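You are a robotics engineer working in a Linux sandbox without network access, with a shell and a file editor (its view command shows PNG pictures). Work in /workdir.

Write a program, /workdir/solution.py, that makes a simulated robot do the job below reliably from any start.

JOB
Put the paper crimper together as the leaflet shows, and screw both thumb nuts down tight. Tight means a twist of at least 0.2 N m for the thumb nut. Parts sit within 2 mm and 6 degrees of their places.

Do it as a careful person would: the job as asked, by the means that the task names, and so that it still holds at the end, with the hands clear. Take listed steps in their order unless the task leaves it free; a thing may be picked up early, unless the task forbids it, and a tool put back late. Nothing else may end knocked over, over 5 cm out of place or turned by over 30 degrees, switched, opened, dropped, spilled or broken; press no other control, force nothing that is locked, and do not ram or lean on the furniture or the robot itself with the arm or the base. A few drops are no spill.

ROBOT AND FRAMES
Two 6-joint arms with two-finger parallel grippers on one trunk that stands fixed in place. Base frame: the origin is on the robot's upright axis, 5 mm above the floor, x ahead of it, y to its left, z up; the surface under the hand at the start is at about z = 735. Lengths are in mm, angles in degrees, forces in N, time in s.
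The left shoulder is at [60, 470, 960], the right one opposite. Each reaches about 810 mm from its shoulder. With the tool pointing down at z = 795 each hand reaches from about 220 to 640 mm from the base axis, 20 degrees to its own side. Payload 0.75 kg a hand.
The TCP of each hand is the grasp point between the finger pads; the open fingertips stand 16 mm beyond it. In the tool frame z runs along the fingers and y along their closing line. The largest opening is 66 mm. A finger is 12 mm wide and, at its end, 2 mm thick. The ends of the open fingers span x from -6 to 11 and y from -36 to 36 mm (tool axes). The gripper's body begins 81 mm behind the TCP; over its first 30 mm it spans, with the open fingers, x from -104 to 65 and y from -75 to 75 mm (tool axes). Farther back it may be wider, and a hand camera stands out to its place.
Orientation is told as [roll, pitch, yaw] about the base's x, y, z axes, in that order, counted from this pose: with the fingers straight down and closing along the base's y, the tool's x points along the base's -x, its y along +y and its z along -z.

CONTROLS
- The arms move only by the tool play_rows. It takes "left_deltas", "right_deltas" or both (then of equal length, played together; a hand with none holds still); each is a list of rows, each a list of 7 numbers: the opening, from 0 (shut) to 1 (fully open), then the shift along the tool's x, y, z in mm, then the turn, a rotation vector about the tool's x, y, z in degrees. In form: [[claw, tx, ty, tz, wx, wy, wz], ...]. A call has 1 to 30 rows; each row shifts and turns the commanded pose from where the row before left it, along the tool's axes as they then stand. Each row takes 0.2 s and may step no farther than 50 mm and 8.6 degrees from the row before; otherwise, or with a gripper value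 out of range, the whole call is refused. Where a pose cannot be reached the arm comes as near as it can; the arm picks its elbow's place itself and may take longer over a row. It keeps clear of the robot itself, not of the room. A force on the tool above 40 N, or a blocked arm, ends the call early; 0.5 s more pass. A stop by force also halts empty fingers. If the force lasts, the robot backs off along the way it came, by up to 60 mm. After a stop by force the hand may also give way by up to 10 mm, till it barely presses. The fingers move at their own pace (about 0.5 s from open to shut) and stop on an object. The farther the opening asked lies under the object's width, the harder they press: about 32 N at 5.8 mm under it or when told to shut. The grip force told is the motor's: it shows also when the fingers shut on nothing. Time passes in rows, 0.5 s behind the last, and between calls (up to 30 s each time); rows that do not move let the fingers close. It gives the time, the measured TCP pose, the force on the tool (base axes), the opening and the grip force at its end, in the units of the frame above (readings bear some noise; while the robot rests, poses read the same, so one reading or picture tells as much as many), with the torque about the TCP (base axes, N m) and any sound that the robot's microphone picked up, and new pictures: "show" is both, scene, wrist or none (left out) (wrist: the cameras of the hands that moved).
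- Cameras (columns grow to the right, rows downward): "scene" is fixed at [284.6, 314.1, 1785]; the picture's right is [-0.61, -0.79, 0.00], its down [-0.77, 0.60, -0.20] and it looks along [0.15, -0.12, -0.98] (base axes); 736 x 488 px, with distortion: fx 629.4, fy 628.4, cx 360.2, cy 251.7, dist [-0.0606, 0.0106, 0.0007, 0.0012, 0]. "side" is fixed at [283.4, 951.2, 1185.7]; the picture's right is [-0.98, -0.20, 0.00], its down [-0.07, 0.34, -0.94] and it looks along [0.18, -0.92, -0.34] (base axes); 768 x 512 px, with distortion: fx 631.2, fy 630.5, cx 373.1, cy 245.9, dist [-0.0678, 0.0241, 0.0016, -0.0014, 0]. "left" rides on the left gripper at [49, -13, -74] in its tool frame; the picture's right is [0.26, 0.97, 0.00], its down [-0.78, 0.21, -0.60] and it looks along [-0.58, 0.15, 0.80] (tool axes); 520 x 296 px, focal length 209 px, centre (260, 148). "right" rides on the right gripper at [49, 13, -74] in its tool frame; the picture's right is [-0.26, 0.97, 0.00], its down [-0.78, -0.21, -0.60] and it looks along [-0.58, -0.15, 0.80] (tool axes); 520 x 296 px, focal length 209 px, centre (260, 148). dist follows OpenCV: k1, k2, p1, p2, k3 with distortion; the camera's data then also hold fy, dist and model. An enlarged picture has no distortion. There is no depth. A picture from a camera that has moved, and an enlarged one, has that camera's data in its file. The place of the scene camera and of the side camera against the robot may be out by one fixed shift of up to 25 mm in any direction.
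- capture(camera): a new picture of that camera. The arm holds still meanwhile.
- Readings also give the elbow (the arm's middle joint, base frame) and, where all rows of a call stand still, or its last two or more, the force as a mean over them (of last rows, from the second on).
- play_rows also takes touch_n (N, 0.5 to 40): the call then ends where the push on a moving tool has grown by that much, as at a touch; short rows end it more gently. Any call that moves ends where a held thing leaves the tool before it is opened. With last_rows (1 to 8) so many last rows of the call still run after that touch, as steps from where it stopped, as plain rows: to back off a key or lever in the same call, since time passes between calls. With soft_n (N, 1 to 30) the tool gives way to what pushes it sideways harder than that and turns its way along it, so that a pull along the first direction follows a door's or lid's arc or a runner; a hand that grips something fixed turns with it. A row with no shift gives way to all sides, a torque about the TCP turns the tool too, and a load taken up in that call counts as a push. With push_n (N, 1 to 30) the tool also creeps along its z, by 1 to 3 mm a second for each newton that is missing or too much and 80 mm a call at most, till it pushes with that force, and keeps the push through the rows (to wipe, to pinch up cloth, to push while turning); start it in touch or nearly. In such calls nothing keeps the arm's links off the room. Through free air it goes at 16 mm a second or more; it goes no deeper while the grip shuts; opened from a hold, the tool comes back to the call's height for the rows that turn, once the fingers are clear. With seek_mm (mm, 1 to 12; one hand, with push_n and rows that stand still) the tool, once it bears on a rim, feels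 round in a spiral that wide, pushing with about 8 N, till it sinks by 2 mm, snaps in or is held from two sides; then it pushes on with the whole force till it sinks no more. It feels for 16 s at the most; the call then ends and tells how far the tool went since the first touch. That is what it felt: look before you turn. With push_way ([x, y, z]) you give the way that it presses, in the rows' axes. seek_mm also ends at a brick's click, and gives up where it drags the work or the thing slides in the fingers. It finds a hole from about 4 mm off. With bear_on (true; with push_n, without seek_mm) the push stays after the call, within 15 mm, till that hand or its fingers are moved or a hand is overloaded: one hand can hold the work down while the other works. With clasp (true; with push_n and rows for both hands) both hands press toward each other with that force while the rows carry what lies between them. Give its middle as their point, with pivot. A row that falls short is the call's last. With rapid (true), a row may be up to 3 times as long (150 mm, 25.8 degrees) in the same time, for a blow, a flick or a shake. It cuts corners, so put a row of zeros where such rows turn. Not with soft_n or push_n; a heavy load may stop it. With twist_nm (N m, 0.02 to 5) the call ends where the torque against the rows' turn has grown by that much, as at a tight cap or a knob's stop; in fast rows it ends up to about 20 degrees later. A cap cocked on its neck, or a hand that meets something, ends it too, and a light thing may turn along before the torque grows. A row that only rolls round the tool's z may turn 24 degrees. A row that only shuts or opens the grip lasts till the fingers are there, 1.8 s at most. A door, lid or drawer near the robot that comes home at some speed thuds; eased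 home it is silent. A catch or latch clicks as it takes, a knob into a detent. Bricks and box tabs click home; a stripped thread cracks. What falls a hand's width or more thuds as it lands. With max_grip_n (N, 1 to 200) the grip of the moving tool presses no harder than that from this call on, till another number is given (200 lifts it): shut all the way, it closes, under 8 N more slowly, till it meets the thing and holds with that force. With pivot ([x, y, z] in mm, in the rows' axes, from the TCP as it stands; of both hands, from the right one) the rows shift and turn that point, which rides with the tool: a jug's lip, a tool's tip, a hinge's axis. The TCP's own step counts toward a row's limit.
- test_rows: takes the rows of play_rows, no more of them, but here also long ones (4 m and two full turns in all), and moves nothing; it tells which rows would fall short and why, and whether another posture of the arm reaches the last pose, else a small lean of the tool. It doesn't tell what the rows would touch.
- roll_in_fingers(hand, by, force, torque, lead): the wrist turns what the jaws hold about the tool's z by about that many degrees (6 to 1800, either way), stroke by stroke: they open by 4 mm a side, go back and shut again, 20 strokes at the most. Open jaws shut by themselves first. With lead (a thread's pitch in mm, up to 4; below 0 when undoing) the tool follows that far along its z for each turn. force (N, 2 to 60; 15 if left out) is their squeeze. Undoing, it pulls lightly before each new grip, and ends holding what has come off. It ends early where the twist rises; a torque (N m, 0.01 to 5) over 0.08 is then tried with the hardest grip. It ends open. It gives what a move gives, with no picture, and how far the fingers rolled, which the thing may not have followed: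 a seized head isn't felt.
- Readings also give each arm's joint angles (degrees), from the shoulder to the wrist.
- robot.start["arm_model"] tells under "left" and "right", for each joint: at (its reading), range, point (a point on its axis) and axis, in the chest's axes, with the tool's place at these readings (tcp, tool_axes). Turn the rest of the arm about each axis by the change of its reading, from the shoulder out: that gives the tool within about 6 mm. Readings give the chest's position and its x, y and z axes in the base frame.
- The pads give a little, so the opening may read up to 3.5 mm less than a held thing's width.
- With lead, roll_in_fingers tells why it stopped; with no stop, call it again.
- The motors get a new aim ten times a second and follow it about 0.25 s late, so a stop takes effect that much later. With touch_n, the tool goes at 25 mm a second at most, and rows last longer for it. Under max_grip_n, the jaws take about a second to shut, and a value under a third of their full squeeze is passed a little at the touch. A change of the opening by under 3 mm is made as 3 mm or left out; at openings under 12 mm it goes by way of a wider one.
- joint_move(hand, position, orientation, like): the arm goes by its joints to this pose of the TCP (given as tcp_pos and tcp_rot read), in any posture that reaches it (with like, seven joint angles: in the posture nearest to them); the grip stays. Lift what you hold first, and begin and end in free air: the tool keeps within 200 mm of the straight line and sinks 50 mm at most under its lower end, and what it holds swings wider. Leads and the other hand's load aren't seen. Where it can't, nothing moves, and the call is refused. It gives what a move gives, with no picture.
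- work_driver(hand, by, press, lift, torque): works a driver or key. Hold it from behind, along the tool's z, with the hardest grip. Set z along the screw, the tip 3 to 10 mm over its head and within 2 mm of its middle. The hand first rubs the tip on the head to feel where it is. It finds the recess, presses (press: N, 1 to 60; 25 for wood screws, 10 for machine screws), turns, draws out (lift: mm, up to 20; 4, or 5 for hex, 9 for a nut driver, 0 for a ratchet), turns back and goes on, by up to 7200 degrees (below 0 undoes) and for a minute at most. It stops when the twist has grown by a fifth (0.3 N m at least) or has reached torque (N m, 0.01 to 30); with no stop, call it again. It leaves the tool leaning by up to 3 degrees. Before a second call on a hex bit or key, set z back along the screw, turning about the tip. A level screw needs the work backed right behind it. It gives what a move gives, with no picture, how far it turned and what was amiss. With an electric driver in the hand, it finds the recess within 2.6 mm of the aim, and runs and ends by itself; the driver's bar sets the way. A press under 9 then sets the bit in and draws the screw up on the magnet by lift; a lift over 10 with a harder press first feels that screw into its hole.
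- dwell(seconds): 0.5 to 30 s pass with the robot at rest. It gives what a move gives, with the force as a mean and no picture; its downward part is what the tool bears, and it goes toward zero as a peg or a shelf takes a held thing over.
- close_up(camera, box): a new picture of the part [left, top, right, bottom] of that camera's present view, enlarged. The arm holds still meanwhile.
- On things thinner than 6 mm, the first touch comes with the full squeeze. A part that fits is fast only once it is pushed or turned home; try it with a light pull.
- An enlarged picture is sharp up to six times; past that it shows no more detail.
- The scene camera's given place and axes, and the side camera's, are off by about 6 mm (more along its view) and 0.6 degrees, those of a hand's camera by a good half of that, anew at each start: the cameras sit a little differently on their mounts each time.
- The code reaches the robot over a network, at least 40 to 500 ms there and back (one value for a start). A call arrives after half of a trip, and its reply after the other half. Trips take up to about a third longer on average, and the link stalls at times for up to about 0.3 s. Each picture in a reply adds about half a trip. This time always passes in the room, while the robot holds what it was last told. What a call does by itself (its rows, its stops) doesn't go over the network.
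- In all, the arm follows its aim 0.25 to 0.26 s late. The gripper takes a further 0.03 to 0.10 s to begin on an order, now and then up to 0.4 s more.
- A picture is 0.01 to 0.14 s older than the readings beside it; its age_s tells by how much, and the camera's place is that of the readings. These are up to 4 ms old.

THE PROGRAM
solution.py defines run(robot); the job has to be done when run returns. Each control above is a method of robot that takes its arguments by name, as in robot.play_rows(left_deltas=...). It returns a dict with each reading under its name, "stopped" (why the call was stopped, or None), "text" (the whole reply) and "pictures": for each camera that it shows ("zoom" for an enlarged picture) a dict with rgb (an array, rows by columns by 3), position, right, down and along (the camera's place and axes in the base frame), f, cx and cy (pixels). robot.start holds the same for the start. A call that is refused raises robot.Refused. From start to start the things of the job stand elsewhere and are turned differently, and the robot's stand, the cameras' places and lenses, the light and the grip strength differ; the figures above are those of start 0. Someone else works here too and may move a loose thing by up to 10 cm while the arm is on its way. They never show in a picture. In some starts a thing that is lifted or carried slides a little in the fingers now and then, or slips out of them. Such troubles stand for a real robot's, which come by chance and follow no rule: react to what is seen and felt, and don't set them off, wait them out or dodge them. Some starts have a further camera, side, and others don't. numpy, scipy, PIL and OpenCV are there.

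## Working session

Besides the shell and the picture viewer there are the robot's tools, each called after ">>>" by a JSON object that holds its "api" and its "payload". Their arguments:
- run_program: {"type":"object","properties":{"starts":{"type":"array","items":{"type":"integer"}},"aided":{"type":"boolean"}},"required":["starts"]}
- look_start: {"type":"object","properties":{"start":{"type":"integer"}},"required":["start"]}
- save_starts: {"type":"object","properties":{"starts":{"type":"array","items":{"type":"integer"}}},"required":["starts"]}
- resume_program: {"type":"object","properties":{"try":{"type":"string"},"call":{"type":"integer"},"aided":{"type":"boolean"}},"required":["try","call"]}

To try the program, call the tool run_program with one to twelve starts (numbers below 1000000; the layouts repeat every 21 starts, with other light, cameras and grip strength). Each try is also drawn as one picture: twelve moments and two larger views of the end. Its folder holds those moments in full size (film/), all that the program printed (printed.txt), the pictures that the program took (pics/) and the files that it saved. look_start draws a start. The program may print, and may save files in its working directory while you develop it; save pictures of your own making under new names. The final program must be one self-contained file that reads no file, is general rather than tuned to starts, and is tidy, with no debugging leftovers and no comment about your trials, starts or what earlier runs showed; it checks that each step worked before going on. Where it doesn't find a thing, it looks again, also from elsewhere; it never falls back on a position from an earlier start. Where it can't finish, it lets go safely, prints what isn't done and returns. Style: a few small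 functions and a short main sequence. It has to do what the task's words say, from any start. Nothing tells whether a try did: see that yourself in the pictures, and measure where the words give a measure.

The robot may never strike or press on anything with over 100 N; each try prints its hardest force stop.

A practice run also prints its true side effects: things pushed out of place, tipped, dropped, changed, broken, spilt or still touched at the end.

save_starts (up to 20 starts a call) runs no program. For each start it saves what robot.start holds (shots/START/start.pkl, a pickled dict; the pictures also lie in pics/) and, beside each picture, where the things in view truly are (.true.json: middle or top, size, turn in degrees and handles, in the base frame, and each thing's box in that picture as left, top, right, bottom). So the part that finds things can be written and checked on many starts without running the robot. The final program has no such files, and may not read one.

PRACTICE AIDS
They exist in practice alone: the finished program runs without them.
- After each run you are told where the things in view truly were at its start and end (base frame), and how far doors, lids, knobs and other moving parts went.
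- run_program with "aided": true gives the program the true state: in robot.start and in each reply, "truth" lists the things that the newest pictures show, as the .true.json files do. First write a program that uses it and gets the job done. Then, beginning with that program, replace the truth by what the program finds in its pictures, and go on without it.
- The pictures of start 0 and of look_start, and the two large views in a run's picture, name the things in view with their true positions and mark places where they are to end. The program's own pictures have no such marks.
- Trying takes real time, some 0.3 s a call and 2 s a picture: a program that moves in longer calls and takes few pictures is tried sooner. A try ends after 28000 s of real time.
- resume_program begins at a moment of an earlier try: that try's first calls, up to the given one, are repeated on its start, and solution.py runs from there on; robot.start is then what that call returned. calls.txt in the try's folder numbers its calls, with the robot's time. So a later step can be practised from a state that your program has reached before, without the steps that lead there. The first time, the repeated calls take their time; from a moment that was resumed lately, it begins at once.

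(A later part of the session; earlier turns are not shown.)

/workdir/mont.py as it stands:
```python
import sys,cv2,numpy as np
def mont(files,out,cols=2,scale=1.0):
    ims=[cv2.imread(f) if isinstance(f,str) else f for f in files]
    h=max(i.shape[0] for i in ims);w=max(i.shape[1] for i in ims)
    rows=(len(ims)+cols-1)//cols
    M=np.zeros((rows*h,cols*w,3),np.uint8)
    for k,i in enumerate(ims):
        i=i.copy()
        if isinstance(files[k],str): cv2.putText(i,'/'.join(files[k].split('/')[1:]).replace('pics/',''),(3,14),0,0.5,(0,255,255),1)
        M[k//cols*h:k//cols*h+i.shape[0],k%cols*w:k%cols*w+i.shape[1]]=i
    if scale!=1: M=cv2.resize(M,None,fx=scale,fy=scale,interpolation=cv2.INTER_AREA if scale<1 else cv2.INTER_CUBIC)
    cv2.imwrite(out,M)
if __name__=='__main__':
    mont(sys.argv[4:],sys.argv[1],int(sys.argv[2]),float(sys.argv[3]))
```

```bash
cd /workdir; cat $(ls -d runs/* | tail -1)/printed.txt | cut -c1-700
```

```text
/workdir/runs/003_start0 ['Refused', 'start']
1 [1, 0, 0, 0, 0, 0, 0] -> 0.8 [376.4, 325.9, 987.0] [0.1, 0.7, -0.1] [0.5, 0.0, 0.1] [24.4, -0.1, 0.0, 104.3, 0.2, 76.5, 24.2] None 0.35
time: 0.8
left_tcp_pos: [376.4, 325.9, 987.0]
left_tcp_rot: [0.1, 0.7, -0.1]
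left_contact_force: [0.5, 0.0, 0.1]
left_mean force: [0.52, -0.86, -0.06]
left_wrist_torque: [0.04, -0.09, 0.02]
left_width: 66.0
left_grasp_force: 0.1
left_joint angles: [24.4, -0.1, 0.0, 104.3, 0.2, 76.5, 24.2]
left_elbow: [114.0, 446.2, 1260.0]
right_tcp_pos: [353.2, -29.3, 1012.4]
right_tcp_rot: [-0.8, 0.5, 0.1]
right_contact_force: [-5.4, -7.7, -4.4]
right_mean force: [-3.57, -5.51, -3.28]
right_wrist_torque: [0.21, -0.06, 0.01]
right_width: 66.0
right_grasp_force: 0.0
right_joint angles: [56.4, 40.1, 0.0, 38.2, 0.0, 102.7, 56.2]
right_elbow: [192.0, -270.8, 1151.1]
left joints allow a turn about the tool's z of: [200.0, -150.0]
chest position: [0.0, 0.0, 960.1]
chest axes: [[1.0, 0.0, 0.0], [0.0, 1.0, 0.0], [0.0, 0.0, 1.0]]
1 [1, 0, 0, 0, 0, 0, 0] -> 1.6 [376.4, 325.9, 987.0] [0.1, 0.7, -0.1] [0.4, -0.5, 0.9] [24.4, -0.1, 0.0, 104.3, 0.2, 76.5, 24.2] None 0.34
5 [1, 0, 0, 0, 0, 0, 0] -> 3.2 [376.4, 325.9, 987.0] [0.1, 0.7, -0.1] [1.0, -0.7, -0.3] [24.4, -0.1, 0.0, 104.3, 0.2, 76.5, 24.2] None 0.61
5 [1, -20, 0, 0, 0, 0, 0] -> 4.8 [472.4, 326.5, 988.0] [0.0, 0.6, -0.1] [-15.9, 4.8, -5.2] [19.1, 16.5, 0.0, 81.8, 0.2, 82.4, 19.0] None 0.68
1 [1, 0, 0, 0, 0, 0, 0] -> 5.6 [473.2, 326.4, 987.9] [0.0, 0.6, -0.1] [-13.8, 4.0, -5.5] [19.1, 16.6, 0.0, 81.6, 0.2, 82.5, 18.9] None 0.33
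5 [1, 0, 0, 0, 0, 0, 0] -> 7.2 [473.2, 326.4, 987.9] [0.0, 0.6, -0.1] [-15.0, 4.0, -5.1] [19.1, 16.6, 0.0, 81.6, 0.2, 82.5, 18.9] None 0.83
1 [1, 1.0, 0, 0, 0, 0, 0] -> 8.1 [473.2, 326.4, 987.9] [0.0, 0.6, -0.1] [-8.4, 2.3, -1.8] [19.1, 16.6, 0.0, 81.6, 0.2, 82.5, 18.9] None 0.33
1 [1, 1.0, 0, 0, 0, 0, 0] -> 8.9 [473.2, 326.4, 987.9] [0.0, 0.6, -0.1] [-8.2, 2.1, -2.1] [19.1, 16.6, 0.0, 81.6, 0.2, 82.5, 18.9] None 0.34
1 [1, 1.0, 0, 0, 0, 0, 0] -> 9.7 [473.2, 326.4, 987.9] [0.0, 0.6, -0.1] [0.9, -0.2, 1.1] [19.1, 16.6, 0.0, 81.6, 0.2, 82.5, 19.0] None 0.34
1 [1, 1.0, 0, 0, 0, 0, 0] -> 10.5 [473.2, 326.4, 987.9] [0.0, 0.6, -0.1] [2.4, -0.3, 2.6] [19.1, 16.6, 0.0, 81.6, 0.2, 82.5, 19.0] None 0.33
1 [1, 1.0, 0, 0, 0, 0, 0] -> 11.3 [473.1, 326.4, 987.7] [0.0, 0.7, -0.1] [8.8, -3.4, 4.3] [19.1, 16.6, 0.0, 81.6, 0.2, 82.5, 19.0] None 0.33
1 [1, 1.0, 0, 0, 0, 0, 0] -> 12.2 [472.0, 326.6, 986.0] [0.1, 0.9, -0.1] [9.8, -2.8, 5.1] [19.1, 16.6, 0.0, 82.0, 0.2, 82.4, 19.0] None 0.56
1 [1, 1.0, 0, 0, 0, 0, 0] -> 13.0 [471.4, 326.3, 984.9] [0.2, 1.0, -0.1] [9.8, -3.8, 5.4] [19.2, 16.6, 0.0, 82.2, 0.2, 82.2, 19.0] None 0.34
1 [1, 1.0, 0, 0, 0, 0, 0] -> 13.8 [470.2, 326.7, 982.4] [0.3, 1.2, -0.1] [12.1, -3.1, 4.2] [19.2, 16.6, 0.0, 82.6, 0.2, 82.0, 19.0] None 0.34
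1 [1, -1.0, 0, 0, 0, 0, 0] -> 14.6 [470.1, 326.4, 982.3] [0.3, 1.2, -0.1] [4.2, -1.0, 0.3] [19.2, 16.6, 0.0, 82.6, 0.2, 82.0, 19.1] None 0.33
1 [1, -1.0, 0, 0, 0, 0, 0] -> 15.4 [470.1, 326.4, 982.3] [0.3, 1.2, -0.1] [-0.3, 0.5, -0.2] [19.2, 16.6, 0.0, 82.6, 0.2, 82.0, 19.1] None 0.33
1 [1, -1.0, 0, 0, 0, 0, 0] -> 16.2 [470.1, 326.4, 982.3] [0.3, 1.2, -0.1] [-1.5, -0.6, -1.4] [19.2, 16.6, 0.0, 82.6, 0.2, 82.0, 19.1] None 0.33
1 [1, -1.0, 0, 0, 0, 0, 0] -> 17.0 [470.5, 326.3, 982.8] [0.2, 1.1, -0.1] [-12.3, 4.1, -5.6] [19.2, 16.6, 0.0, 82.6, 0.2, 82.0, 19.1] None 0.33
1 [1, -1.0, 0, 0, 0, 0, 0] -> 17.8 [472.0, 325.7, 984.7] [0.1, 0.8, -0.1] [-13.5, 4.4, -5.4] [19.2, 16.6, 0.0, 82.2, 0.2, 82.0, 19.1] None 0.54
1 [1, -1.0, 0, 0, 0, 0, 0] -> 18.6 [472.2, 325.5, 985.6] [0.1, 0.7, -0.1] [-14.9, 4.7, -5.2] [19.2, 16.6, 0.0, 82.1, 0.2, 82.0, 19.1] None 0.34
1 [1, -1.0, 0, 0, 0, 0, 0] -> 19.4 [472.9, 325.3, 986.4] [0.0, 0.6, -0.1] [-14.9, 5.2, -5.9] [19.2, 16.6, 0.0, 81.9, 0.2, 82.1, 19.1] None 0.34
1 [1, -1.0, 0, 0, 0, 0, 0] -> 20.2 [473.4, 325.2, 986.1] [0.1, 0.6, -0.1] [-15.3, 4.7, -5.7] [19.2, 16.8, 0.0, 81.7, 0.2, 82.1, 19.1] None 0.35
1 [1, 0, 1.0, 0, 0, 0, 0] -> 21.1 [473.8, 325.5, 986.5] [0.1, 0.6, 0.0] [-15.5, 4.5, -6.2] [19.2, 16.8, 0.0, 81.6, 0.2, 82.3, 19.1] None 0.36
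1 [1, 0, 1.0, 0, 0, 0, 0] -> 21.9 [474.2, 327.1, 986.9] [0.1, 0.6, 0.0] [-15.1, 5.7, -5.3] [19.0, 16.8, 0.0, 81.5, 0.1, 82.3, 18.9] None 0.33
1 [1, 0, 1.0, 0, 0, 0, 0] -> 22.7 [474.4, 327.6, 986.9] [0.1, 0.6, 0.0] [-11.6, 2.8, -2.5] [18.9, 16.8, 0.0, 81.5, 0.1, 82.3, 18.8] None 0.34
1 [1, 0, 1.0, 0, 0, 0, 0] -> 23.5 [475.1, 329.4, 986.8] [0.1, 0.6, 0.0] [-6.8, 1.4, -1.9] [18.7, 16.8, 0.0, 81.5, 0.1, 82.3, 18.6] None 0.63
1 [1, 0, 1.0, 0, 0, 0, 0] -> 24.4 [475.5, 330.5, 987.1] [0.1, 0.6, 0.0] [-5.3, 0.8, -0.8] [18.5, 16.8, 0.0, 81.5, 0.1, 82.3, 18.5] None 0.34
1 [1, 0, 1.0, 0, 0, 0, 0] -> 25.2 [475.5, 330.6, 987.1] [0.1, 0.6, 0.0] [-2.3, 1.1, 0.2] [18.5, 16.8, 0.0, 81.5, 0.1, 82.3, 18.4] None 0.34
1 [1, 0, 1.0, 0, 0, 0, 0] -> 26.0 [475.8, 331.3, 986.9] [0.1, 0.6, 0.0] [-5.7, 1.3, 0.0] [18.4, 16.8, 0.0, 81.5, 0.1, 82.3, 18.3] None 0.34
1 [1, 0, 1.0, 0, 0, 0, 0] -> 26.8 [476.2, 332.9, 986.8] [0.1, 0.6, 0.0] [1.7, 0.3, 3.2] [18.2, 16.8, 0.0, 81.5, 0.1, 82.3, 18.1] None 0.34
1 [1, 0, -1.0, 0, 0, 0, 0] -> 27.6 [476.2, 332.9, 986.8] [0.1, 0.6, 0.0] [-0.6, 0.7, 1.4] [18.2, 16.8, 0.0, 81.5, 0.1, 82.3, 18.1] None 0.35
1 [1, 0, -1.0, 0, 0, 0, 0] -> 28.5 [476.2, 332.9, 986.8] [0.1, 0.6, 0.0] [2.2, -0.2, 2.2] [18.2, 16.8, 0.0, 81.5, 0.1, 82.3, 18.1] None 0.34
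1 [1, 0, -1.0, 0, 0, 0, 0] -> 29.3 [476.1, 332.1, 986.9] [0.1, 0.6, -0.1] [-3.1, 0.8, 1.0] [18.3, 16.8, 0.0, 81.5, 0.1, 82.3, 18.1] None 0.55
1 [1, 0, -1.0, 0, 0, 0, 0] -> 30.1 [475.8, 331.3, 987.0] [0.1, 0.6, -0.1] [-2.0, 1.7, 1.0] [18.4, 16.8, 0.0, 81.5, 0.1, 82.3, 18.2] None 0.35
1 [1, 0, -1.0, 0, 0, 0, 0] -> 30.9 [475.5, 330.4, 987.0] [0.1, 0.6, -0.1] [-8.4, 3.4, -1.3] [18.5, 16.8, 0.0, 81.5, 0.1, 82.3, 18.3] None 0.35
1 [1, 0, -1.0, 0, 0, 0, 0] -> 31.7 [475.2, 329.3, 986.8] [0.1, 0.7, -0.1] [-14.0, 5.9, -3.8] [18.7, 16.8, 0.0, 81.5, 0.1, 82.3, 18.5] None 0.34
1 [1, 0, -1.0, 0, 0, 0, 0] -> 32.6 [475.1, 329.0, 986.7] [0.1, 0.7, -0.1] [-14.9, 5.5, -5.6] [18.7, 16.8, 0.0, 81.5, 0.1, 82.3, 18.5] None 0.35
1 [1, 0, -1.0, 0, 0, 0, 0] -> 33.4 [474.8, 327.2, 987.0] [0.1, 0.6, -0.1] [-13.0, 6.2, -5.7] [18.9, 16.9, 0.0, 81.4, 0.1, 82.4, 18.7] None 0.36
1 [1, 0, 0, 1.0, 0, 0, 0] -> 34.3 [474.8, 326.9, 987.0] [0.1, 0.6, -0.1] [-8.0, 3.3, -0.6] [19.0, 16.9, 0.0, 81.4, 0.1, 82.4, 18.8] None 0.37
1 [1, 0, 0, 1.0, 0, 0, 0] -> 35.1 [474.7, 326.9, 986.9] [0.1, 0.6, -0.1] [-5.5, 2.0, 1.5] [19.0, 16.9, 0.0, 81.4, 0.1, 82.4, 18.8] None 0.59
1 [1, 0, 0, 1.0, 0, 0, 0] -> 35.9 [475.3, 326.4, 986.3] [0.0, 0.5, -0.1] [-3.5, 1.9, 2.1] [19.0, 17.0, 0.0, 81.4, 0.1, 82.1, 18.8] None 0.33
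1 [1, 0, 0, 1.0, 0, 0, 0] -> 36.7 [475.7, 326.3, 986.3] [0.0, 0.4, -0.1] [-0.2, 0.7, 3.8] [19.0, 17.0, 0.0, 81.4, 0.1, 82.0, 18.8] None 0.34
1 [1, 0, 0, 1.0, 0, 0, 0] -> 37.6 [476.3, 326.0, 985.8] [0.0, 0.3, -0.1] [-0.1, 0.0, 4.3] [19.0, 17.0, 0.0, 81.4, 0.1, 81.9, 18.8] None 0.35
1 [1, 0, 0, 1.0, 0, 0, 0] -> 38.4 [476.9, 326.0, 985.3] [-0.1, 0.1, -0.1] [4.9, -0.4, 5.9] [19.0, 17.0, 0.0, 81.5, 0.1, 81.6, 18.8] None 0.34
1 [1, 0, 0, 1.0, 0, 0, 0] -> 39.2 [477.0, 325.9, 984.7] [-0.1, 0.1, -0.1] [4.8, -1.3, 5.8] [19.0, 17.0, 0.0, 81.6, 0.1, 81.5, 18.8] None 0.34
1 [1, 0, 0, 1.0, 0, 0, 0] -> 40.0 [476.7, 325.8, 984.1] [-0.1, 0.1, -0.1] [5.1, -0.9, 4.7] [19.0, 17.0, 0.0, 81.8, 0.1, 81.3, 18.8] None 0.34
1 [1, 0, 0, -1.0, 0, 0, 0] -> 40.8 [476.7, 325.8, 983.9] [-0.1, 0.1, -0.1] [-3.7, 2.3, 1.6] [19.0, 17.0, 0.0, 81.8, 0.1, 81.3, 18.8] None 0.55
1 [1, 0, 0, -1.0, 0, 0, 0] -> 41.7 [476.7, 325.8, 983.8] [-0.1, 0.1, -0.1] [-3.0, 1.4, 1.3] [19.0, 17.0, 0.0, 81.8, 0.1, 81.3, 18.8] None 0.34
1 [1, 0, 0, -1.0, 0, 0, 0] -> 42.5 [476.7, 325.8, 983.8] [-0.1, 0.1, -0.1] [-6.1, 2.4, -0.9] [19.0, 17.0, 0.0, 81.8, 0.1, 81.3, 18.8] None 0.34
1 [1, 0, 0, -1.0, 0, 0, 0] -> 43.3 [476.3, 325.9, 983.8] [-0.1, 0.2, -0.1] [-8.6, 3.8, -2.4] [19.0, 17.0, 0.0, 81.8, 0.1, 81.4, 18.8] None 0.33
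1 [1, 0, 0, -1.0, 0, 0, 0] -> 44.1 [475.7, 326.5, 983.6] [0.0, 0.4, -0.1] [-10.3, 4.8, -3.7] [19.0, 17.0, 0.0, 81.8, 0.1, 81.6, 18.8] None 0.35
1 [1, 0, 0, -1.0, 0, 0, 0] -> 44.9 [475.2, 326.7, 983.7] [0.1, 0.6, -0.1] [-14.1, 5.1, -5.7] [19.0, 17.0, 0.0, 81.8, 0.1, 81.8, 18.8] None 0.33
1 [1, 0, 0, -1.0, 0, 0, 0] -> 45.8 [475.1, 326.4, 984.8] [0.1, 0.6, -0.1] [-14.8, 4.8, -5.6] [19.0, 17.0, 0.0, 81.6, 0.1, 82.0, 18.8] None 0.34
1 [1, 0, 0, -1.0, 0, 0, 0] -> 46.6 [475.2, 326.6, 985.5] [0.1, 0.6, -0.1] [-15.0, 4.9, -5.6] [19.0, 17.0, 0.0, 81.4, 0.1, 82.3, 18.8] None 0.64
1 [1, 0, 0, 0, 1.0, 0, 0] -> 47.4 [474.9, 325.3, 985.8] [-0.6, 0.9, -0.1] [-8.7, 2.5, -1.7] [18.8, 17.0, 0.0, 81.4, 0.9, 82.3, 18.5] None 0.35
1 [1, 0, 0, 0, 1.0, 0, 0] -> 48.2 [476.6, 324.7, 985.9] [-1.7, 0.7, -0.1] [3.7, -1.7, 3.6] [18.4, 17.0, 0.0, 81.4, 1.9, 81.7, 18.0] None 0.34
1 [1, 0, 0, 0, 1.0, 0, 0] -> 49.1 [477.6, 325.2, 986.0] [-2.6, 0.7, 0.0] [5.6, -2.1, 4.2] [17.9, 17.0, 0.0, 81.4, 2.7, 81.5, 17.5] None 0.35
1 [1, 0, 0, 0, 1.0, 0, 0] -> 50.0 [477.5, 324.9, 985.2] [-3.5, 0.9, 0.0] [7.8, -2.8, 5.2] [17.5, 17.0, 0.0, 81.6, 3.7, 81.3, 16.9] None 0.39
1 [1, 0, 0, 0, -1.0, 0, 0] -> 50.9 [478.2, 326.6, 984.4] [-3.2, 0.8, -0.1] [6.0, -1.3, 2.2] [17.5, 17.0, 0.0, 81.7, 3.3, 81.1, 16.8] None 0.38
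1 [1, 0, 0, 0, -1.0, 0, 0] -> 51.8 [477.2, 326.6, 983.9] [-1.9, 0.7, -0.1] [-5.4, 1.8, -2.3] [18.0, 17.0, 0.0, 81.7, 2.1, 81.3, 17.6] None 0.53
1 [1, 0, 0, 0, -1.0, 0, 0] -> 52.5 [475.5, 327.0, 984.3] [-1.1, 0.9, -0.1] [-9.6, 4.9, -5.1] [18.4, 17.0, 0.0, 81.7, 1.4, 81.9, 18.0] None 0.34
1 [1, 0, 0, 0, -1.0, 0, 0] -> 53.4 [475.1, 326.5, 985.4] [0.1, 0.7, -0.2] [-13.1, 5.1, -6.0] [19.0, 17.0, 0.0, 81.4, 0.2, 82.3, 18.7] None 0.35
1 [1, 0, 0, 0, 0, 1.0, 0] -> 54.2 [474.8, 326.6, 986.6] [0.2, 1.2, -0.2] [-15.5, 4.8, -6.1] [19.0, 17.3, 0.0, 80.8, 0.2, 83.2, 18.7] None 0.34
1 [1, 0, 0, 0, 0, 1.0, 0] -> 55.0 [474.4, 326.5, 986.7] [0.3, 2.5, -0.2] [-16.1, 5.3, -5.7] [18.9, 18.1, 0.0, 79.6, 0.5, 84.8, 18.6] None 1.74
1 [1, 0, 0, 0, 0, 1.0, 0] -> 55.8 [474.5, 325.9, 987.2] [0.1, 3.3, -0.2] [-16.9, 4.4, -5.5] [18.7, 18.6, 0.0, 78.8, 0.9, 85.8, 18.4] None 0.33
1 [1, 0, 0, 0, 0, 1.0, 0] -> 56.7 [474.5, 325.4, 986.2] [0.2, 4.5, -0.2] [-16.2, 4.6, -6.1] [18.7, 19.6, 0.0, 77.6, 1.2, 87.2, 18.4] None 0.35
1 [1, 0, 0, 0, 0, -1.0, 0] -> 57.5 [476.3, 325.5, 986.3] [0.1, 4.1, -0.2] [7.0, -3.0, 3.2] [18.6, 19.6, 0.0, 77.6, 1.3, 86.8, 18.3] None 0.55
1 [1, 0, 0, 0, 0, -1.0, 0] -> 58.3 [477.3, 326.1, 980.8] [0.2, 3.6, -0.2] [15.0, -4.8, 3.7] [18.6, 19.6, 0.0, 78.6, 0.9, 85.3, 18.3] None 0.34
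1 [1, 0, 0, 0, 0, -1.0, 0] -> 59.1 [477.5, 326.8, 976.1] [0.6, 3.0, -0.2] [17.1, -5.2, 3.1] [18.7, 19.4, 0.0, 79.7, 0.4, 83.9, 18.4] None 0.34
1 [1, 0, 0, 0, 0, -1.0, 0] -> 60.0 [477.8, 325.9, 976.5] [0.5, 2.0, -0.3] [16.2, -5.3, 3.7] [19.0, 18.8, 0.0, 80.5, 0.1, 82.7, 18.6] None 0.37
1 [1, 0, 0, 0, 0, 0, 1.0] -> 61.0 [478.1, 326.1, 976.4] [0.6, 1.8, -0.6] [16.0, -4.8, 2.8] [19.0, 18.8, 0.0, 80.6, 0.0, 82.6, 18.3] None 0.39
1 [1, 0, 0, 0, 0, 0, 1.0] -> 61.8 [478.3, 325.9, 976.1] [0.5, 1.8, -1.7] [10.1, -3.3, -0.9] [19.0, 18.8, 0.0, 80.6, 0.0, 82.5, 17.2] None 0.34
1 [1, 0, 0, 0, 0, 0, 1.0] -> 62.6 [478.2, 325.5, 976.1] [0.4, 1.8, -2.8] [6.9, -2.3, -2.0] [19.0, 18.8, 0.0, 80.6, 0.1, 82.5, 16.1] None 0.6
1 [1, 0, 0, 0, 0, 0, 1.0] -> 63.4 [478.1, 325.4, 976.1] [0.4, 1.9, -3.7] [5.6, -2.8, -2.5] [19.0, 18.8, 0.0, 80.6, 0.2, 82.5, 15.2] None 0.33
1 [1, 0, 0, 0, 0, 0, -1.0] -> 64.2 [478.2, 325.9, 976.1] [0.5, 1.8, -3.3] [12.2, -3.8, 0.2] [19.0, 18.8, 0.0, 80.6, 0.0, 82.5, 15.7] None 0.33
1 [1, 0, 0, 0, 0, 0, -1.0] -> 65.0 [478.2, 325.7, 976.1] [0.5, 1.8, -2.5] [8.6, -3.2, -0.8] [19.0, 18.8, 0.0, 80.6, 0.1, 82.5, 16.4] None 0.33
1 [1, 0, 0, 0, 0, 0, -1.0] -> 65.9 [478.0, 325.5, 976.1] [0.5, 1.8, -1.3] [7.0, -2.2, -2.0] [19.0, 18.8, 0.0, 80.6, 0.1, 82.5, 17.6] None 0.34
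1 [1, 0, 0, 0, 0, 0, -1.0] -> 66.7 [478.2, 326.0, 976.1] [0.6, 1.8, -0.3] [11.2, -3.4, 0.7] [19.0, 18.8, 0.0, 80.6, 0.0, 82.5, 18.6] None 0.33
{'stopped': None, 'text': 'left hand would fall short: row 2 (row 2: the arm is stretched; short by 176.0 mm and 0.0 degrees; no clear posture reaches the last pose from here)', 'left hand would fall short': 'row 2 (row 2: the arm is stretched; short by 176.0 mm and 0.0 degrees; no clear posture reaches the last pose from here)', 'pictures': {}}
time: 68.0
left_tcp_pos: [400.5, 300.9, 937.9]
left_tcp_rot: [-0.1, 2.0, -29.6]
left_contact_force: [13.3, -6.4, 1.0]
left_wrist_torque: [0.09, 0.33, 0.07]
left_width: 66.0
left_grasp_force: 0.1
left_joint angles: [26.4, 9.4, 0.0, 101.9, -0.1, 70.7, -3.2]
left_elbow: [156.0, 422.1, 1246.0]
right_tcp_pos: [353.3, -29.3, 1012.4]
right_tcp_rot: [-0.8, 0.4, 0.1]
right_contact_force: [-3.8, -7.2, -3.9]
right_wrist_torque: [0.22, -0.03, 0.05]
right_width: 66.0
right_grasp_force: 0.0
right_joint angles: [56.4, 40.1, 0.0, 38.2, 0.0, 102.7, 56.2]
right_elbow: [192.0, -270.8, 1151.1]
chest position: [0.0, 0.0, 960.1]
chest axes: [[1.0, 0.0, 0.0], [0.0, 1.0, 0.0], [0.0, 0.0, 1.0]]
1 [1, 0, 0, 0, 0, 0, 0] -> 68.9 [399.9, 300.6, 937.5] [-0.1, 1.9, -29.7] [12.2, -6.1, 1.4] [26.5, 9.3, 0.0, 102.1, -0.1, 70.7, -3.2] None 0.33
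1 [1, 0, 0, 0, 0, 0, 0] -> 69.7 [399.9, 300.6, 937.5] [-0.1, 1.9, -29.7] [13.7, -5.3, 1.3] [26.5, 9.3, 0.0, 102.1, -0.1, 70.7, -3.2] None 0.33
```

```bash
cd /workdir
mkdir -p dev; cat > dev/base0.py <<'E'
import numpy as np, pickle
from scipy.spatial.transform import Rotation as Ro
DOWN=np.diag([-1.,1,-1])
def rot(v): return Ro.from_rotvec(np.asarray(v,float),degrees=True).as_matrix()
def rotvec(R): return Ro.from_matrix(R[:3,:3]).as_rotvec(degrees=True)
def pose(p=(0,0,0),R=np.eye(3)):
    T=np.eye(4);T[:3,:3]=R;T[:3,3]=p;return T
inv=np.linalg.inv
def tcp(r,h): return pose(r[h+'_tcp_pos'],Ro.from_euler('xyz',r[h+'_tcp_rot'],degrees=True).as_matrix()@DOWN)
def P(x,y,z,r=0,p=0,w=0): return pose((x,y,z),Ro.from_euler('xyz',(r,p,w),degrees=True).as_matrix()@DOWN)
class Arm:
    def __init__(s,robot,h):
        s.robot=robot;s.h=h;s.r=robot.start;s.cmd=tcp(s.r,h);s.claw=1.
    def go(s,T,step=25,turn=6,**k):
        d=inv(s.cmd)@T;w=rotvec(d);n=int(max(1,np.ceil(max(np.linalg.norm(d[:3,3])/step,np.linalg.norm(w)/turn))))
        W=[s.cmd@pose(d[:3,3]*i/n,rot(w*i/n)) for i in range(n+1)]
        rows=[[s.claw,*map(float,(inv(a)@b)[:3,3]),*map(float,rotvec(inv(a)@b))] for a,b in zip(W,W[1:])]
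        for i in range(0,n,30):
            s.r=s.robot.play_rows(**{s.h+'_deltas':rows[i:i+30]},**k)
            if s.r['stopped']: print('STOP',s.r['stopped'])
        s.cmd=T
        return s.r
E
cat > solution.py <<'E'
import sys; sys.path.insert(0,'/workdir/dev')
from base0 import *
import time
def run(robot):
    L=Arm(robot,'left');R=Arm(robot,'right');log=[]
    def shot(tag,cam,box=None,A=None):
        t=time.time()
        r=robot.capture(camera=cam) if box is None else robot.close_up(camera=cam,box=box)
        p=list(r['pictures'].values())[0]
        log.append(dict(tag=tag,cam=cam,pic=p,read={k:v for k,v in (A.r if A else {}).items() if k!='pictures'}))
        print(len(log)-1,tag,cam,box,round(time.time()-t,2))
        return p
    def aim(tag,A,X,half):
        p=shot(tag,A.h,None,A)
        d=np.array(X)-p['position'];z=d@p['along'];u=p['cx']+p['f']*(d@p['right'])/z;v=p['cy']+p['f']*(d@p['down'])/z;h=half*p['f']/z
        shot(tag,A.h,[int(max(0,u-h*1.75)),int(max(0,v-h)),int(min(520,u+h*1.75)),int(min(296,v+h))],A)
    R.go(P(300,-300,950))
    for i,T in enumerate([P(540,288,900),P(500,288,880,0,-20,0),P(530,330,890,-15,0,-50),P(530,260,890,10,0,40),P(470,288,830,0,-45,0),P(540,370,880,0,-25,-85)]):
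        L.go(pose((0,0,30))@L.cmd);L.go(T);aim('frame',L,(562,288,800),75)
    L.go(P(400,300,950))
    for c in (1,.75,.5,.3,0):
        L.claw=c;L.go(L.cmd);L.go(L.cmd);print(L.r['left_width']);shot('fing','left',None,L)
    L.claw=1
    L.go(P(430,75,830));aim('plate',L,(432,70,760),45)
    L.go(P(470,80,830,0,-15,0));aim('upper',L,(500,76,767),40)
    L.go(P(520,75,830,0,-35,0));aim('drive',L,(565,66,767),45)
    L.go(P(400,300,950))
    R.go(P(450,-80,800));aim('block',R,(472,-69,751),22)
    R.go(P(430,-80,790,0,-35,0));aim('block',R,(472,-69,751),22)
    R.go(P(330,-187,800));aim('nut',R,(344,-187,743),22)
    R.go(P(300,-187,775,0,-40,0));aim('nut',R,(344,-187,743),22)
    R.go(P(300,-400,950));L.go(P(300,550,950))
    for cam in ('scene','side'):
        p=shot('all',cam)
        for tag,X,half in (('frame',(562,288,794),95),('drive',(565,66,767),60),('upper',(500,76,767),55),('plate',(432,70,759),60)):
            d=np.array(X)-p['position'];z=d@p['along'];u=p['cx']+p['f']*(d@p['right'])/z;v=p['cy']+p['f']*(d@p['down'])/z;h=half*p['f']/z
            shot(tag,cam,[int(u-h),int(v-h),int(u+h),int(v+h)])
    pickle.dump(log,open('log.pkl','wb'))
E
(for i in $(seq 12); do sleep 8; top -bn1 | sed -n 3p; done > /tmp/top.txt &)
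```

```text
(no output)
```

>>> {"api": "run_program", "payload": {"starts": [0]}}

```text
start 0: the program crashed; ended at 44 s after 47 calls; force stops 0; side effects: none; picture: runs/004_start0/film.png
truly, at the start (base frame, mm): crimper frame middle [562.0, 288.0, 794.0], turned -94.0 degrees; drive roller middle [565.0, 66.0, 767.0], turned 87.0 degrees; upper roller middle [500.0, 76.0, 767.0], turned -84.0 degrees; bearing block middle [497.0, -111.0, 751.0], turned -7.0 degrees; bearing block middle [472.0, -69.0, 751.0], turned -72.0 degrees; top plate middle [432.0, 70.0, 759.0], turned -90.0 degrees; thumb nut middle [315.0, 104.0, 743.0], turned -107.0 degrees; thumb nut middle [344.0, -187.0, 743.0], turned -148.0 degrees; crimper parts board middle [506.0, 6.0, 755.0], turned -90.0 degrees; crimper leaflet middle [793.0, 250.0, 868.0], turned -97.0 degrees
truly, at the end (base frame, mm): crimper frame middle [562.0, 288.0, 794.0], turned -94.0 degrees; drive roller middle [565.0, 66.0, 767.0], turned 87.0 degrees; upper roller middle [500.0, 76.0, 767.0], turned -84.0 degrees; bearing block middle [497.0, -111.0, 751.0], turned -7.0 degrees; bearing block middle [472.0, -69.0, 751.0], turned -72.0 degrees; top plate middle [432.0, 70.0, 759.0], turned -90.0 degrees; thumb nut middle [315.0, 104.0, 743.0], turned -107.0 degrees; thumb nut middle [344.0, -187.0, 743.0], turned -148.0 degrees; crimper leaflet middle [793.0, 250.0, 868.0], turned -97.0 degrees; crimper parts board middle [506.0, 6.0, 755.0], turned -90.0 degrees
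0 frame left None 0.47
1 frame left [106, 15, 401, 183] 0.24
2 frame left None 0.28
3 frame left [93, 29, 397, 203] 0.25
4 frame left None 0.44
5 frame left [125, 57, 408, 219] 0.24
6 frame left None 0.48
7 frame left [78, 31, 378, 202] 0.24
8 frame left None 0.31
9 frame left [94, 41, 395, 213] 0.27
10 frame left None 0.28
11 frame left [106, 22, 407, 194] 0.25
66.0
12 fing left None 0.28
50.2
13 fing left None 0.26
33.0
14 fing left None 0.47
20.1
15 fing left None 0.28
0.0
16 fing left None 0.28
17 plate left None 0.47
18 plate left [420, 0, 520, 11] 0.25
19 upper left None 0.27
Traceback (most recent call last):
  File "solution.py", line 25, in run
    L.go(P(470,80,830,0,-15,0));aim('upper',L,(500,76,767),40)
                                ~~~^^^^^^^^^^^^^^^^^^^^^^^^^^^
  File "solution.py", line 16, in aim
    shot(tag,A.h,[int(max(0,u-h*1.75)),int(max(0,v-h)),int(min(520,u+h*1.75)),int(min(296,v+h))],A)
    ~~~~^^^^^^^^^^^^^^^^^^^^^^^^^^^^^^^^^^^^^^^^^^^^^^^^^^^^^^^^^^^^^^^^^^^^^^^^^^^^^^^^^^^^^^^^^^^
  File "solution.py", line 8, in shot
    r=robot.capture(camera=cam) if box is None else robot.close_up(camera=cam,box=box)
                                                    ~~~~~~~~~~~~~~^^^^^^^^^^^^^^^^^^^^
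Refused: -151 is not a number from 0 to 296
```

```bash
cd /workdir; cat /tmp/top.txt | head -4; D=$(ls -d runs/* | tail -1); echo $D; ls $D/pics/*.png | sed 's/.*\///' | tr '\n' ' '; python3 mont.py v/a.png 3 1 $(ls $D/pics/*.png | sed -n 5,16p)
```

```text
%Cpu(s):  0.0 us,  0.0 sy,  0.0 ni,100.0 id,  0.0 wa,  0.0 hi,  0.0 si,  0.0 st 
%Cpu(s):  0.0 us,  2.5 sy,  0.0 ni, 97.5 id,  0.0 wa,  0.0 hi,  0.0 si,  0.0 st 
%Cpu(s):  0.0 us,  0.0 sy,  0.0 ni,100.0 id,  0.0 wa,  0.0 hi,  0.0 si,  0.0 st 
%Cpu(s):  2.5 us,  0.0 sy,  0.0 ni, 97.5 id,  0.0 wa,  0.0 hi,  0.0 si,  0.0 st 
runs/004_start0
000_left.png 000_right.png 000_scene.png 000_side.png 005_left.png 006_zoom.png 009_left.png 010_zoom.png 014_left.png 015_zoom.png 019_left.png 020_zoom.png 023_left.png 024_zoom.png 028_left.png 029_zoom.png 034_left.png 037_left.png 041_left.png 044_left.png 047_left.png 050_left.png 051_zoom.png 053_left.png 
```

View /workdir/v/a.png

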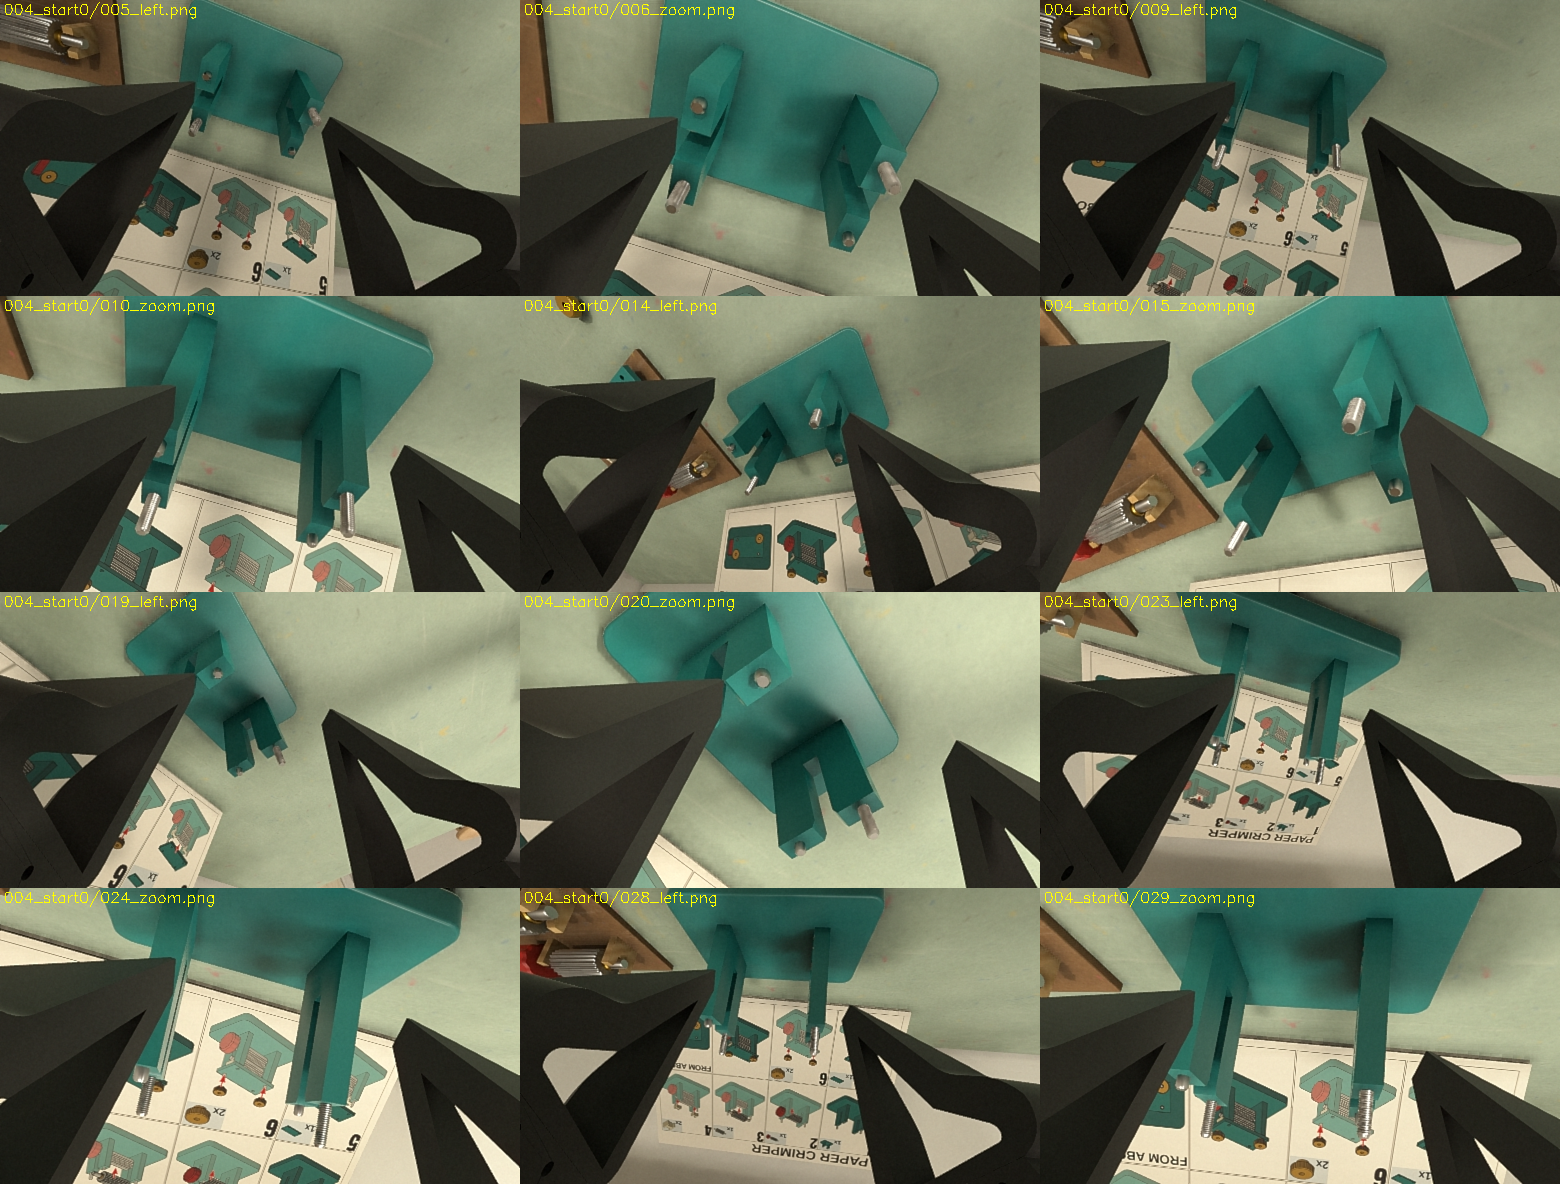

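```bash
cd /workdir; D=runs/004_start0; for n in 023 028 034 050; do cat $D/pics/${n}_left.json; echo; done; sed -n 18,28p $D/calls.txt
sed -i "s/            if s.r\['stopped'\]: print('STOP',s.r\['stopped'\])/            extra=[l for l in s.r['text'].split('\\\\n') if not l.startswith(('left_','right_','chest','time','left joints','right joints'))]\n            print('  go',s.h,n,s.r['time'],T[:3,3].round(),s.r[s.h+'_tcp_pos'],s.r[s.h+'_tcp_rot'],s.r[s.h+'_joint angles'],extra)/" dev/base0.py
python3 - <<'E'
s=open('/workdir/solution.py').read()
s=s.replace("        shot(tag,A.h,[int","        if 0<u<520 and 0<v<296: shot(tag,A.h,[int")
open('/workdir/solution.py','w').write(s)
E
```

```text
{"position": [383.9, 275.2, 844.4], "right": [-0.1858, 0.9679, -0.1689], "down": [0.1272, 0.1942, 0.9727], "along": [0.9743, 0.1593, -0.1592], "f": 209.1, "cx": 260.0, "cy": 148.0, "age_s": 0.078}
{"position": [399.1, 328.6, 879.3], "right": [0.1772, 0.9783, -0.1072], "down": [0.27, 0.0564, 0.9612], "along": [0.9464, -0.1993, -0.2541], "f": 209.1, "cx": 260.0, "cy": 148.0, "age_s": 0.078}
{"position": [434.5, 111.9, 1009.0], "right": [-0.9376, 0.2129, -0.275], "down": [0.0114, 0.8091, 0.5875], "along": [0.3476, 0.5476, -0.7611], "f": 209.1, "cx": 260.0, "cy": 148.0, "age_s": 0.106}
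{"position": [556.8, 67.8, 981.3], "right": [-0.9411, 0.2049, -0.2688], "down": [0.0091, 0.8104, 0.5858], "along": [0.3379, 0.5488, -0.7647], "f": 209.1, "cx": 260.0, "cy": 148.0, "age_s": 0.095}
18 19.7 s play_rows
19 22.6 s play_rows
20 22.7 s capture
21 22.9 s close_up
22 24.0 s play_rows
23 26.1 s play_rows
24 26.2 s capture
25 26.4 s close_up
26 30.1 s play_rows
27 30.9 s play_rows
28 31.7 s play_rows
```

>>> {"api": "run_program", "payload": {"starts": [0]}}

```text
start 0: the program ran to its end; ended at 65 s after 72 calls; force stops 0; side effects: none; picture: runs/005_start0/film.png
truly, at the start (base frame, mm): crimper frame middle [562.0, 288.0, 794.0], turned -94.0 degrees; drive roller middle [565.0, 66.0, 767.0], turned 87.0 degrees; upper roller middle [500.0, 76.0, 767.0], turned -84.0 degrees; bearing block middle [497.0, -111.0, 751.0], turned -7.0 degrees; bearing block middle [472.0, -69.0, 751.0], turned -72.0 degrees; top plate middle [432.0, 70.0, 759.0], turned -90.0 degrees; thumb nut middle [315.0, 104.0, 743.0], turned -107.0 degrees; thumb nut middle [344.0, -187.0, 743.0], turned -148.0 degrees; crimper parts board middle [506.0, 6.0, 755.0], turned -90.0 degrees; crimper leaflet middle [793.0, 250.0, 868.0], turned -97.0 degrees
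truly, at the end (base frame, mm): crimper frame middle [562.0, 288.0, 794.0], turned -94.0 degrees; drive roller middle [565.0, 66.0, 767.0], turned 87.0 degrees; upper roller middle [500.0, 76.0, 767.0], turned -84.0 degrees; bearing block middle [497.0, -111.0, 751.0], turned -7.0 degrees; bearing block middle [472.0, -69.0, 751.0], turned -72.0 degrees; top plate middle [432.0, 70.0, 759.0], turned -90.0 degrees; thumb nut middle [315.0, 104.0, 743.0], turned -107.0 degrees; thumb nut middle [344.0, -187.0, 743.0], turned -148.0 degrees
 61.4, 106.5] []
20.1
15 fing left None 0.24
  go left 1 38.0 [400. 300. 950.] [466.3, 157.4, 938.9] [-15.0, -4.6, 63.1] [40.6, 23.9, 0.0, 81.4, -8.9, 61.4, 106.5] []
  go left 1 38.8 [400. 300. 950.] [466.3, 157.4, 938.9] [-15.0, -4.6, 63.1] [40.6, 23.9, 0.0, 81.4, -8.9, 61.4, 106.5] []
0.0
16 fing left None 0.25
  go left 11 40.8 [430.  75. 830.] [587.6, 114.9, 908.6] [-14.5, -4.7, 63.1] [36.1, 62.9, 0.0, 15.9, -6.8, 87.4, 98.0] ['left hand out of reach, approached as far as the arm can: row 6 (row 6: the arm is stretched; short by 8.0 mm and 0.0 degrees)']
17 plate left None 0.44
  go left 3 42.2 [470.  80. 830.] [601.8, 153.3, 893.1] [-13.7, -19.0, 66.6] [37.0, 62.8, 0.0, 21.0, -21.3, 86.9, 100.7] []
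18 upper left None 0.23
  go left 4 43.6 [520.  75. 830.] [618.0, 180.6, 914.5] [-17.2, -30.4, 71.2] [37.5, 65.4, 0.0, 15.3, -33.5, 90.5, 101.0] ['left hand out of reach, approached as far as the arm can: row 3 (row 3: the arm is stretched; short by 7.0 mm and 3.0 degrees)']
19 drive left None 0.25
  go left 12 46.9 [400. 300. 950.] [346.8, 196.5, 972.1] [-14.3, 2.1, 61.8] [44.6, 0.5, 0.0, 107.8, -2.3, 57.5, 107.6] []
  go right 13 50.1 [450. -80. 800.] [450.1, -80.2, 806.8] [0.4, -0.1, -0.1] [44.9, 49.9, 0.0, 59.8, 0.2, 70.0, 44.9] []
20 block right None 0.29
21 block right [227, 83, 338, 147] 0.25
  go right 6 52.2 [430. -80. 790.] [429.5, -82.9, 777.8] [-1.0, -33.8, 0.1] [56.5, 41.8, 0.0, 90.0, -48.1, 39.5, 92.5] []
22 block right None 0.44
23 block right [231, 84, 349, 152] 0.24
  go right 6 54.4 [ 330. -187.  800.] [330.2, -183.9, 794.7] [-0.1, 0.0, 0.3] [46.7, 25.1, 0.0, 109.8, -0.1, 45.2, 46.4] []
24 nut right None 0.26
25 nut right [204, 80, 320, 146] 0.21
  go right 7 56.8 [ 300. -187.  775.] [303.6, -181.0, 783.8] [2.1, -40.2, -1.8] [68.1, 24.8, 0.0, 129.9, -80.8, 36.9, 141.5] []
26 nut right None 0.23
27 nut right [193, 64, 309, 130] 0.22
  go right 12 60.2 [ 300. -400.  950.] [295.2, -400.5, 944.0] [0.8, 0.8, -0.1] [15.7, -16.4, 0.0, 130.2, 1.0, 66.8, 15.3] []
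  go left 11 63.0 [300. 550. 950.] [84.2, 221.3, 917.9] [-15.7, 2.3, 61.4] [95.2, -18.9, 0.0, 139.7, -17.2, 52.0, 166.6] []
28 all scene None 0.52
29 frame scene [208, 170, 326, 287] 0.42
30 drive scene [338, 117, 409, 188] 0.43
31 upper scene [360, 152, 425, 218] 0.43
32 plate scene [385, 179, 456, 251] 0.43
33 all side None 0.59
34 frame side [184, 270, 334, 421] 0.48
35 drive side [271, 256, 346, 331] 0.49
36 upper side [312, 264, 382, 334] 0.48
37 plate side [352, 267, 428, 344] 0.45
```

```bash
cd /workdir; D=$(ls -d runs/* | tail -1); grep ' go ' $D/printed.txt | cut -c1-420 | head -16
```

```text
  go right 12 3.0 [ 300. -300.  950.] [299.8, -296.6, 948.4] [-0.1, 0.6, 0.2] [35.7, -7.2, 0.0, 120.1, 0.3, 67.6, 35.3] []
  go left 2 4.0 [ 376.  326. 1017.] [375.6, 326.4, 1006.7] [0.7, 2.0, -0.1] [24.4, -0.1, 0.0, 100.5, 0.2, 81.8, 24.2] []
  go left 9 6.4 [540. 288. 900.] [535.9, 286.2, 901.7] [-0.1, 0.2, 0.0] [21.1, 34.6, 0.0, 69.2, 0.2, 76.3, 21.0] []
  go left 2 7.7 [540. 288. 930.] [535.6, 287.2, 917.2] [0.4, 1.6, 0.0] [21.0, 34.9, 0.0, 65.7, 0.2, 81.1, 20.9] []
  go left 4 9.1 [500. 288. 880.] [500.4, 289.0, 869.7] [0.6, -18.3, 0.2] [25.9, 21.4, 0.0, 100.4, -12.6, 42.6, 34.2] []
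  go left 2 10.5 [500. 288. 910.] [497.0, 290.7, 894.8] [0.9, -18.6, 0.1] [26.1, 18.4, 0.0, 99.8, -12.4, 46.1, 33.6] []
  go left 10 13.1 [530. 330. 890.] [527.7, 329.2, 889.5] [-14.7, 0.0, -49.8] [12.1, 37.2, 0.0, 68.4, 11.6, 83.7, -40.1] []
  go left 2 14.4 [530. 330. 920.] [527.4, 329.5, 908.0] [-15.6, 0.9, -50.3] [12.0, 37.2, 0.0, 64.9, 11.6, 88.5, -39.6] []
  go left 16 18.2 [530. 260. 890.] [528.9, 261.4, 890.2] [10.0, -0.1, 39.7] [25.6, 43.2, 0.0, 56.5, -4.2, 89.3, 65.6] []
  go left 2 19.6 [530. 260. 920.] [529.8, 261.1, 914.3] [10.6, 0.1, 40.1] [25.6, 43.2, 0.0, 52.0, -4.2, 94.5, 65.7] []
  go left 11 22.4 [470. 288. 830.] [471.4, 288.7, 826.6] [0.3, -44.5, 0.7] [34.1, 20.8, 0.0, 125.7, -101.7, 24.4, 129.2] []
  go left 2 23.8 [470. 288. 860.] [468.1, 290.8, 849.9] [1.7, -44.1, -1.2] [34.1, 16.4, 0.0, 125.9, -91.3, 23.8, 116.7] []
  go left 15 25.6 [540. 370. 880.] [482.5, 309.9, 852.4] [4.9, -38.7, -25.3] [22.0, 14.3, 0.0, 125.3, -61.1, 3.2, 58.5] ["left hand out of reach, approached as far as the arm can: row 5 (row 5: the arm can't take that pose from this posture; short by 6.0 mm and 5.0 degrees)"]
  go left 15 29.5 [400. 300. 950.] [466.1, 157.9, 938.6] [-15.2, -4.7, 63.0] [40.6, 23.7, 0.0, 81.7, -9.1, 61.1, 106.4] []
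  go left 1 30.3 [400. 300. 950.] [466.1, 157.4, 938.8] [-15.1, -4.6, 63.1] [40.6, 23.8, 0.0, 81.5, -8.9, 61.3, 106.5] []
  go left 1 31.1 [400. 300. 950.] [466.1, 157.4, 938.8] [-15.1, -4.6, 63.1] [40.6, 23.8, 0.0, 81.5, -8.9, 61.3, 106.5] []
```

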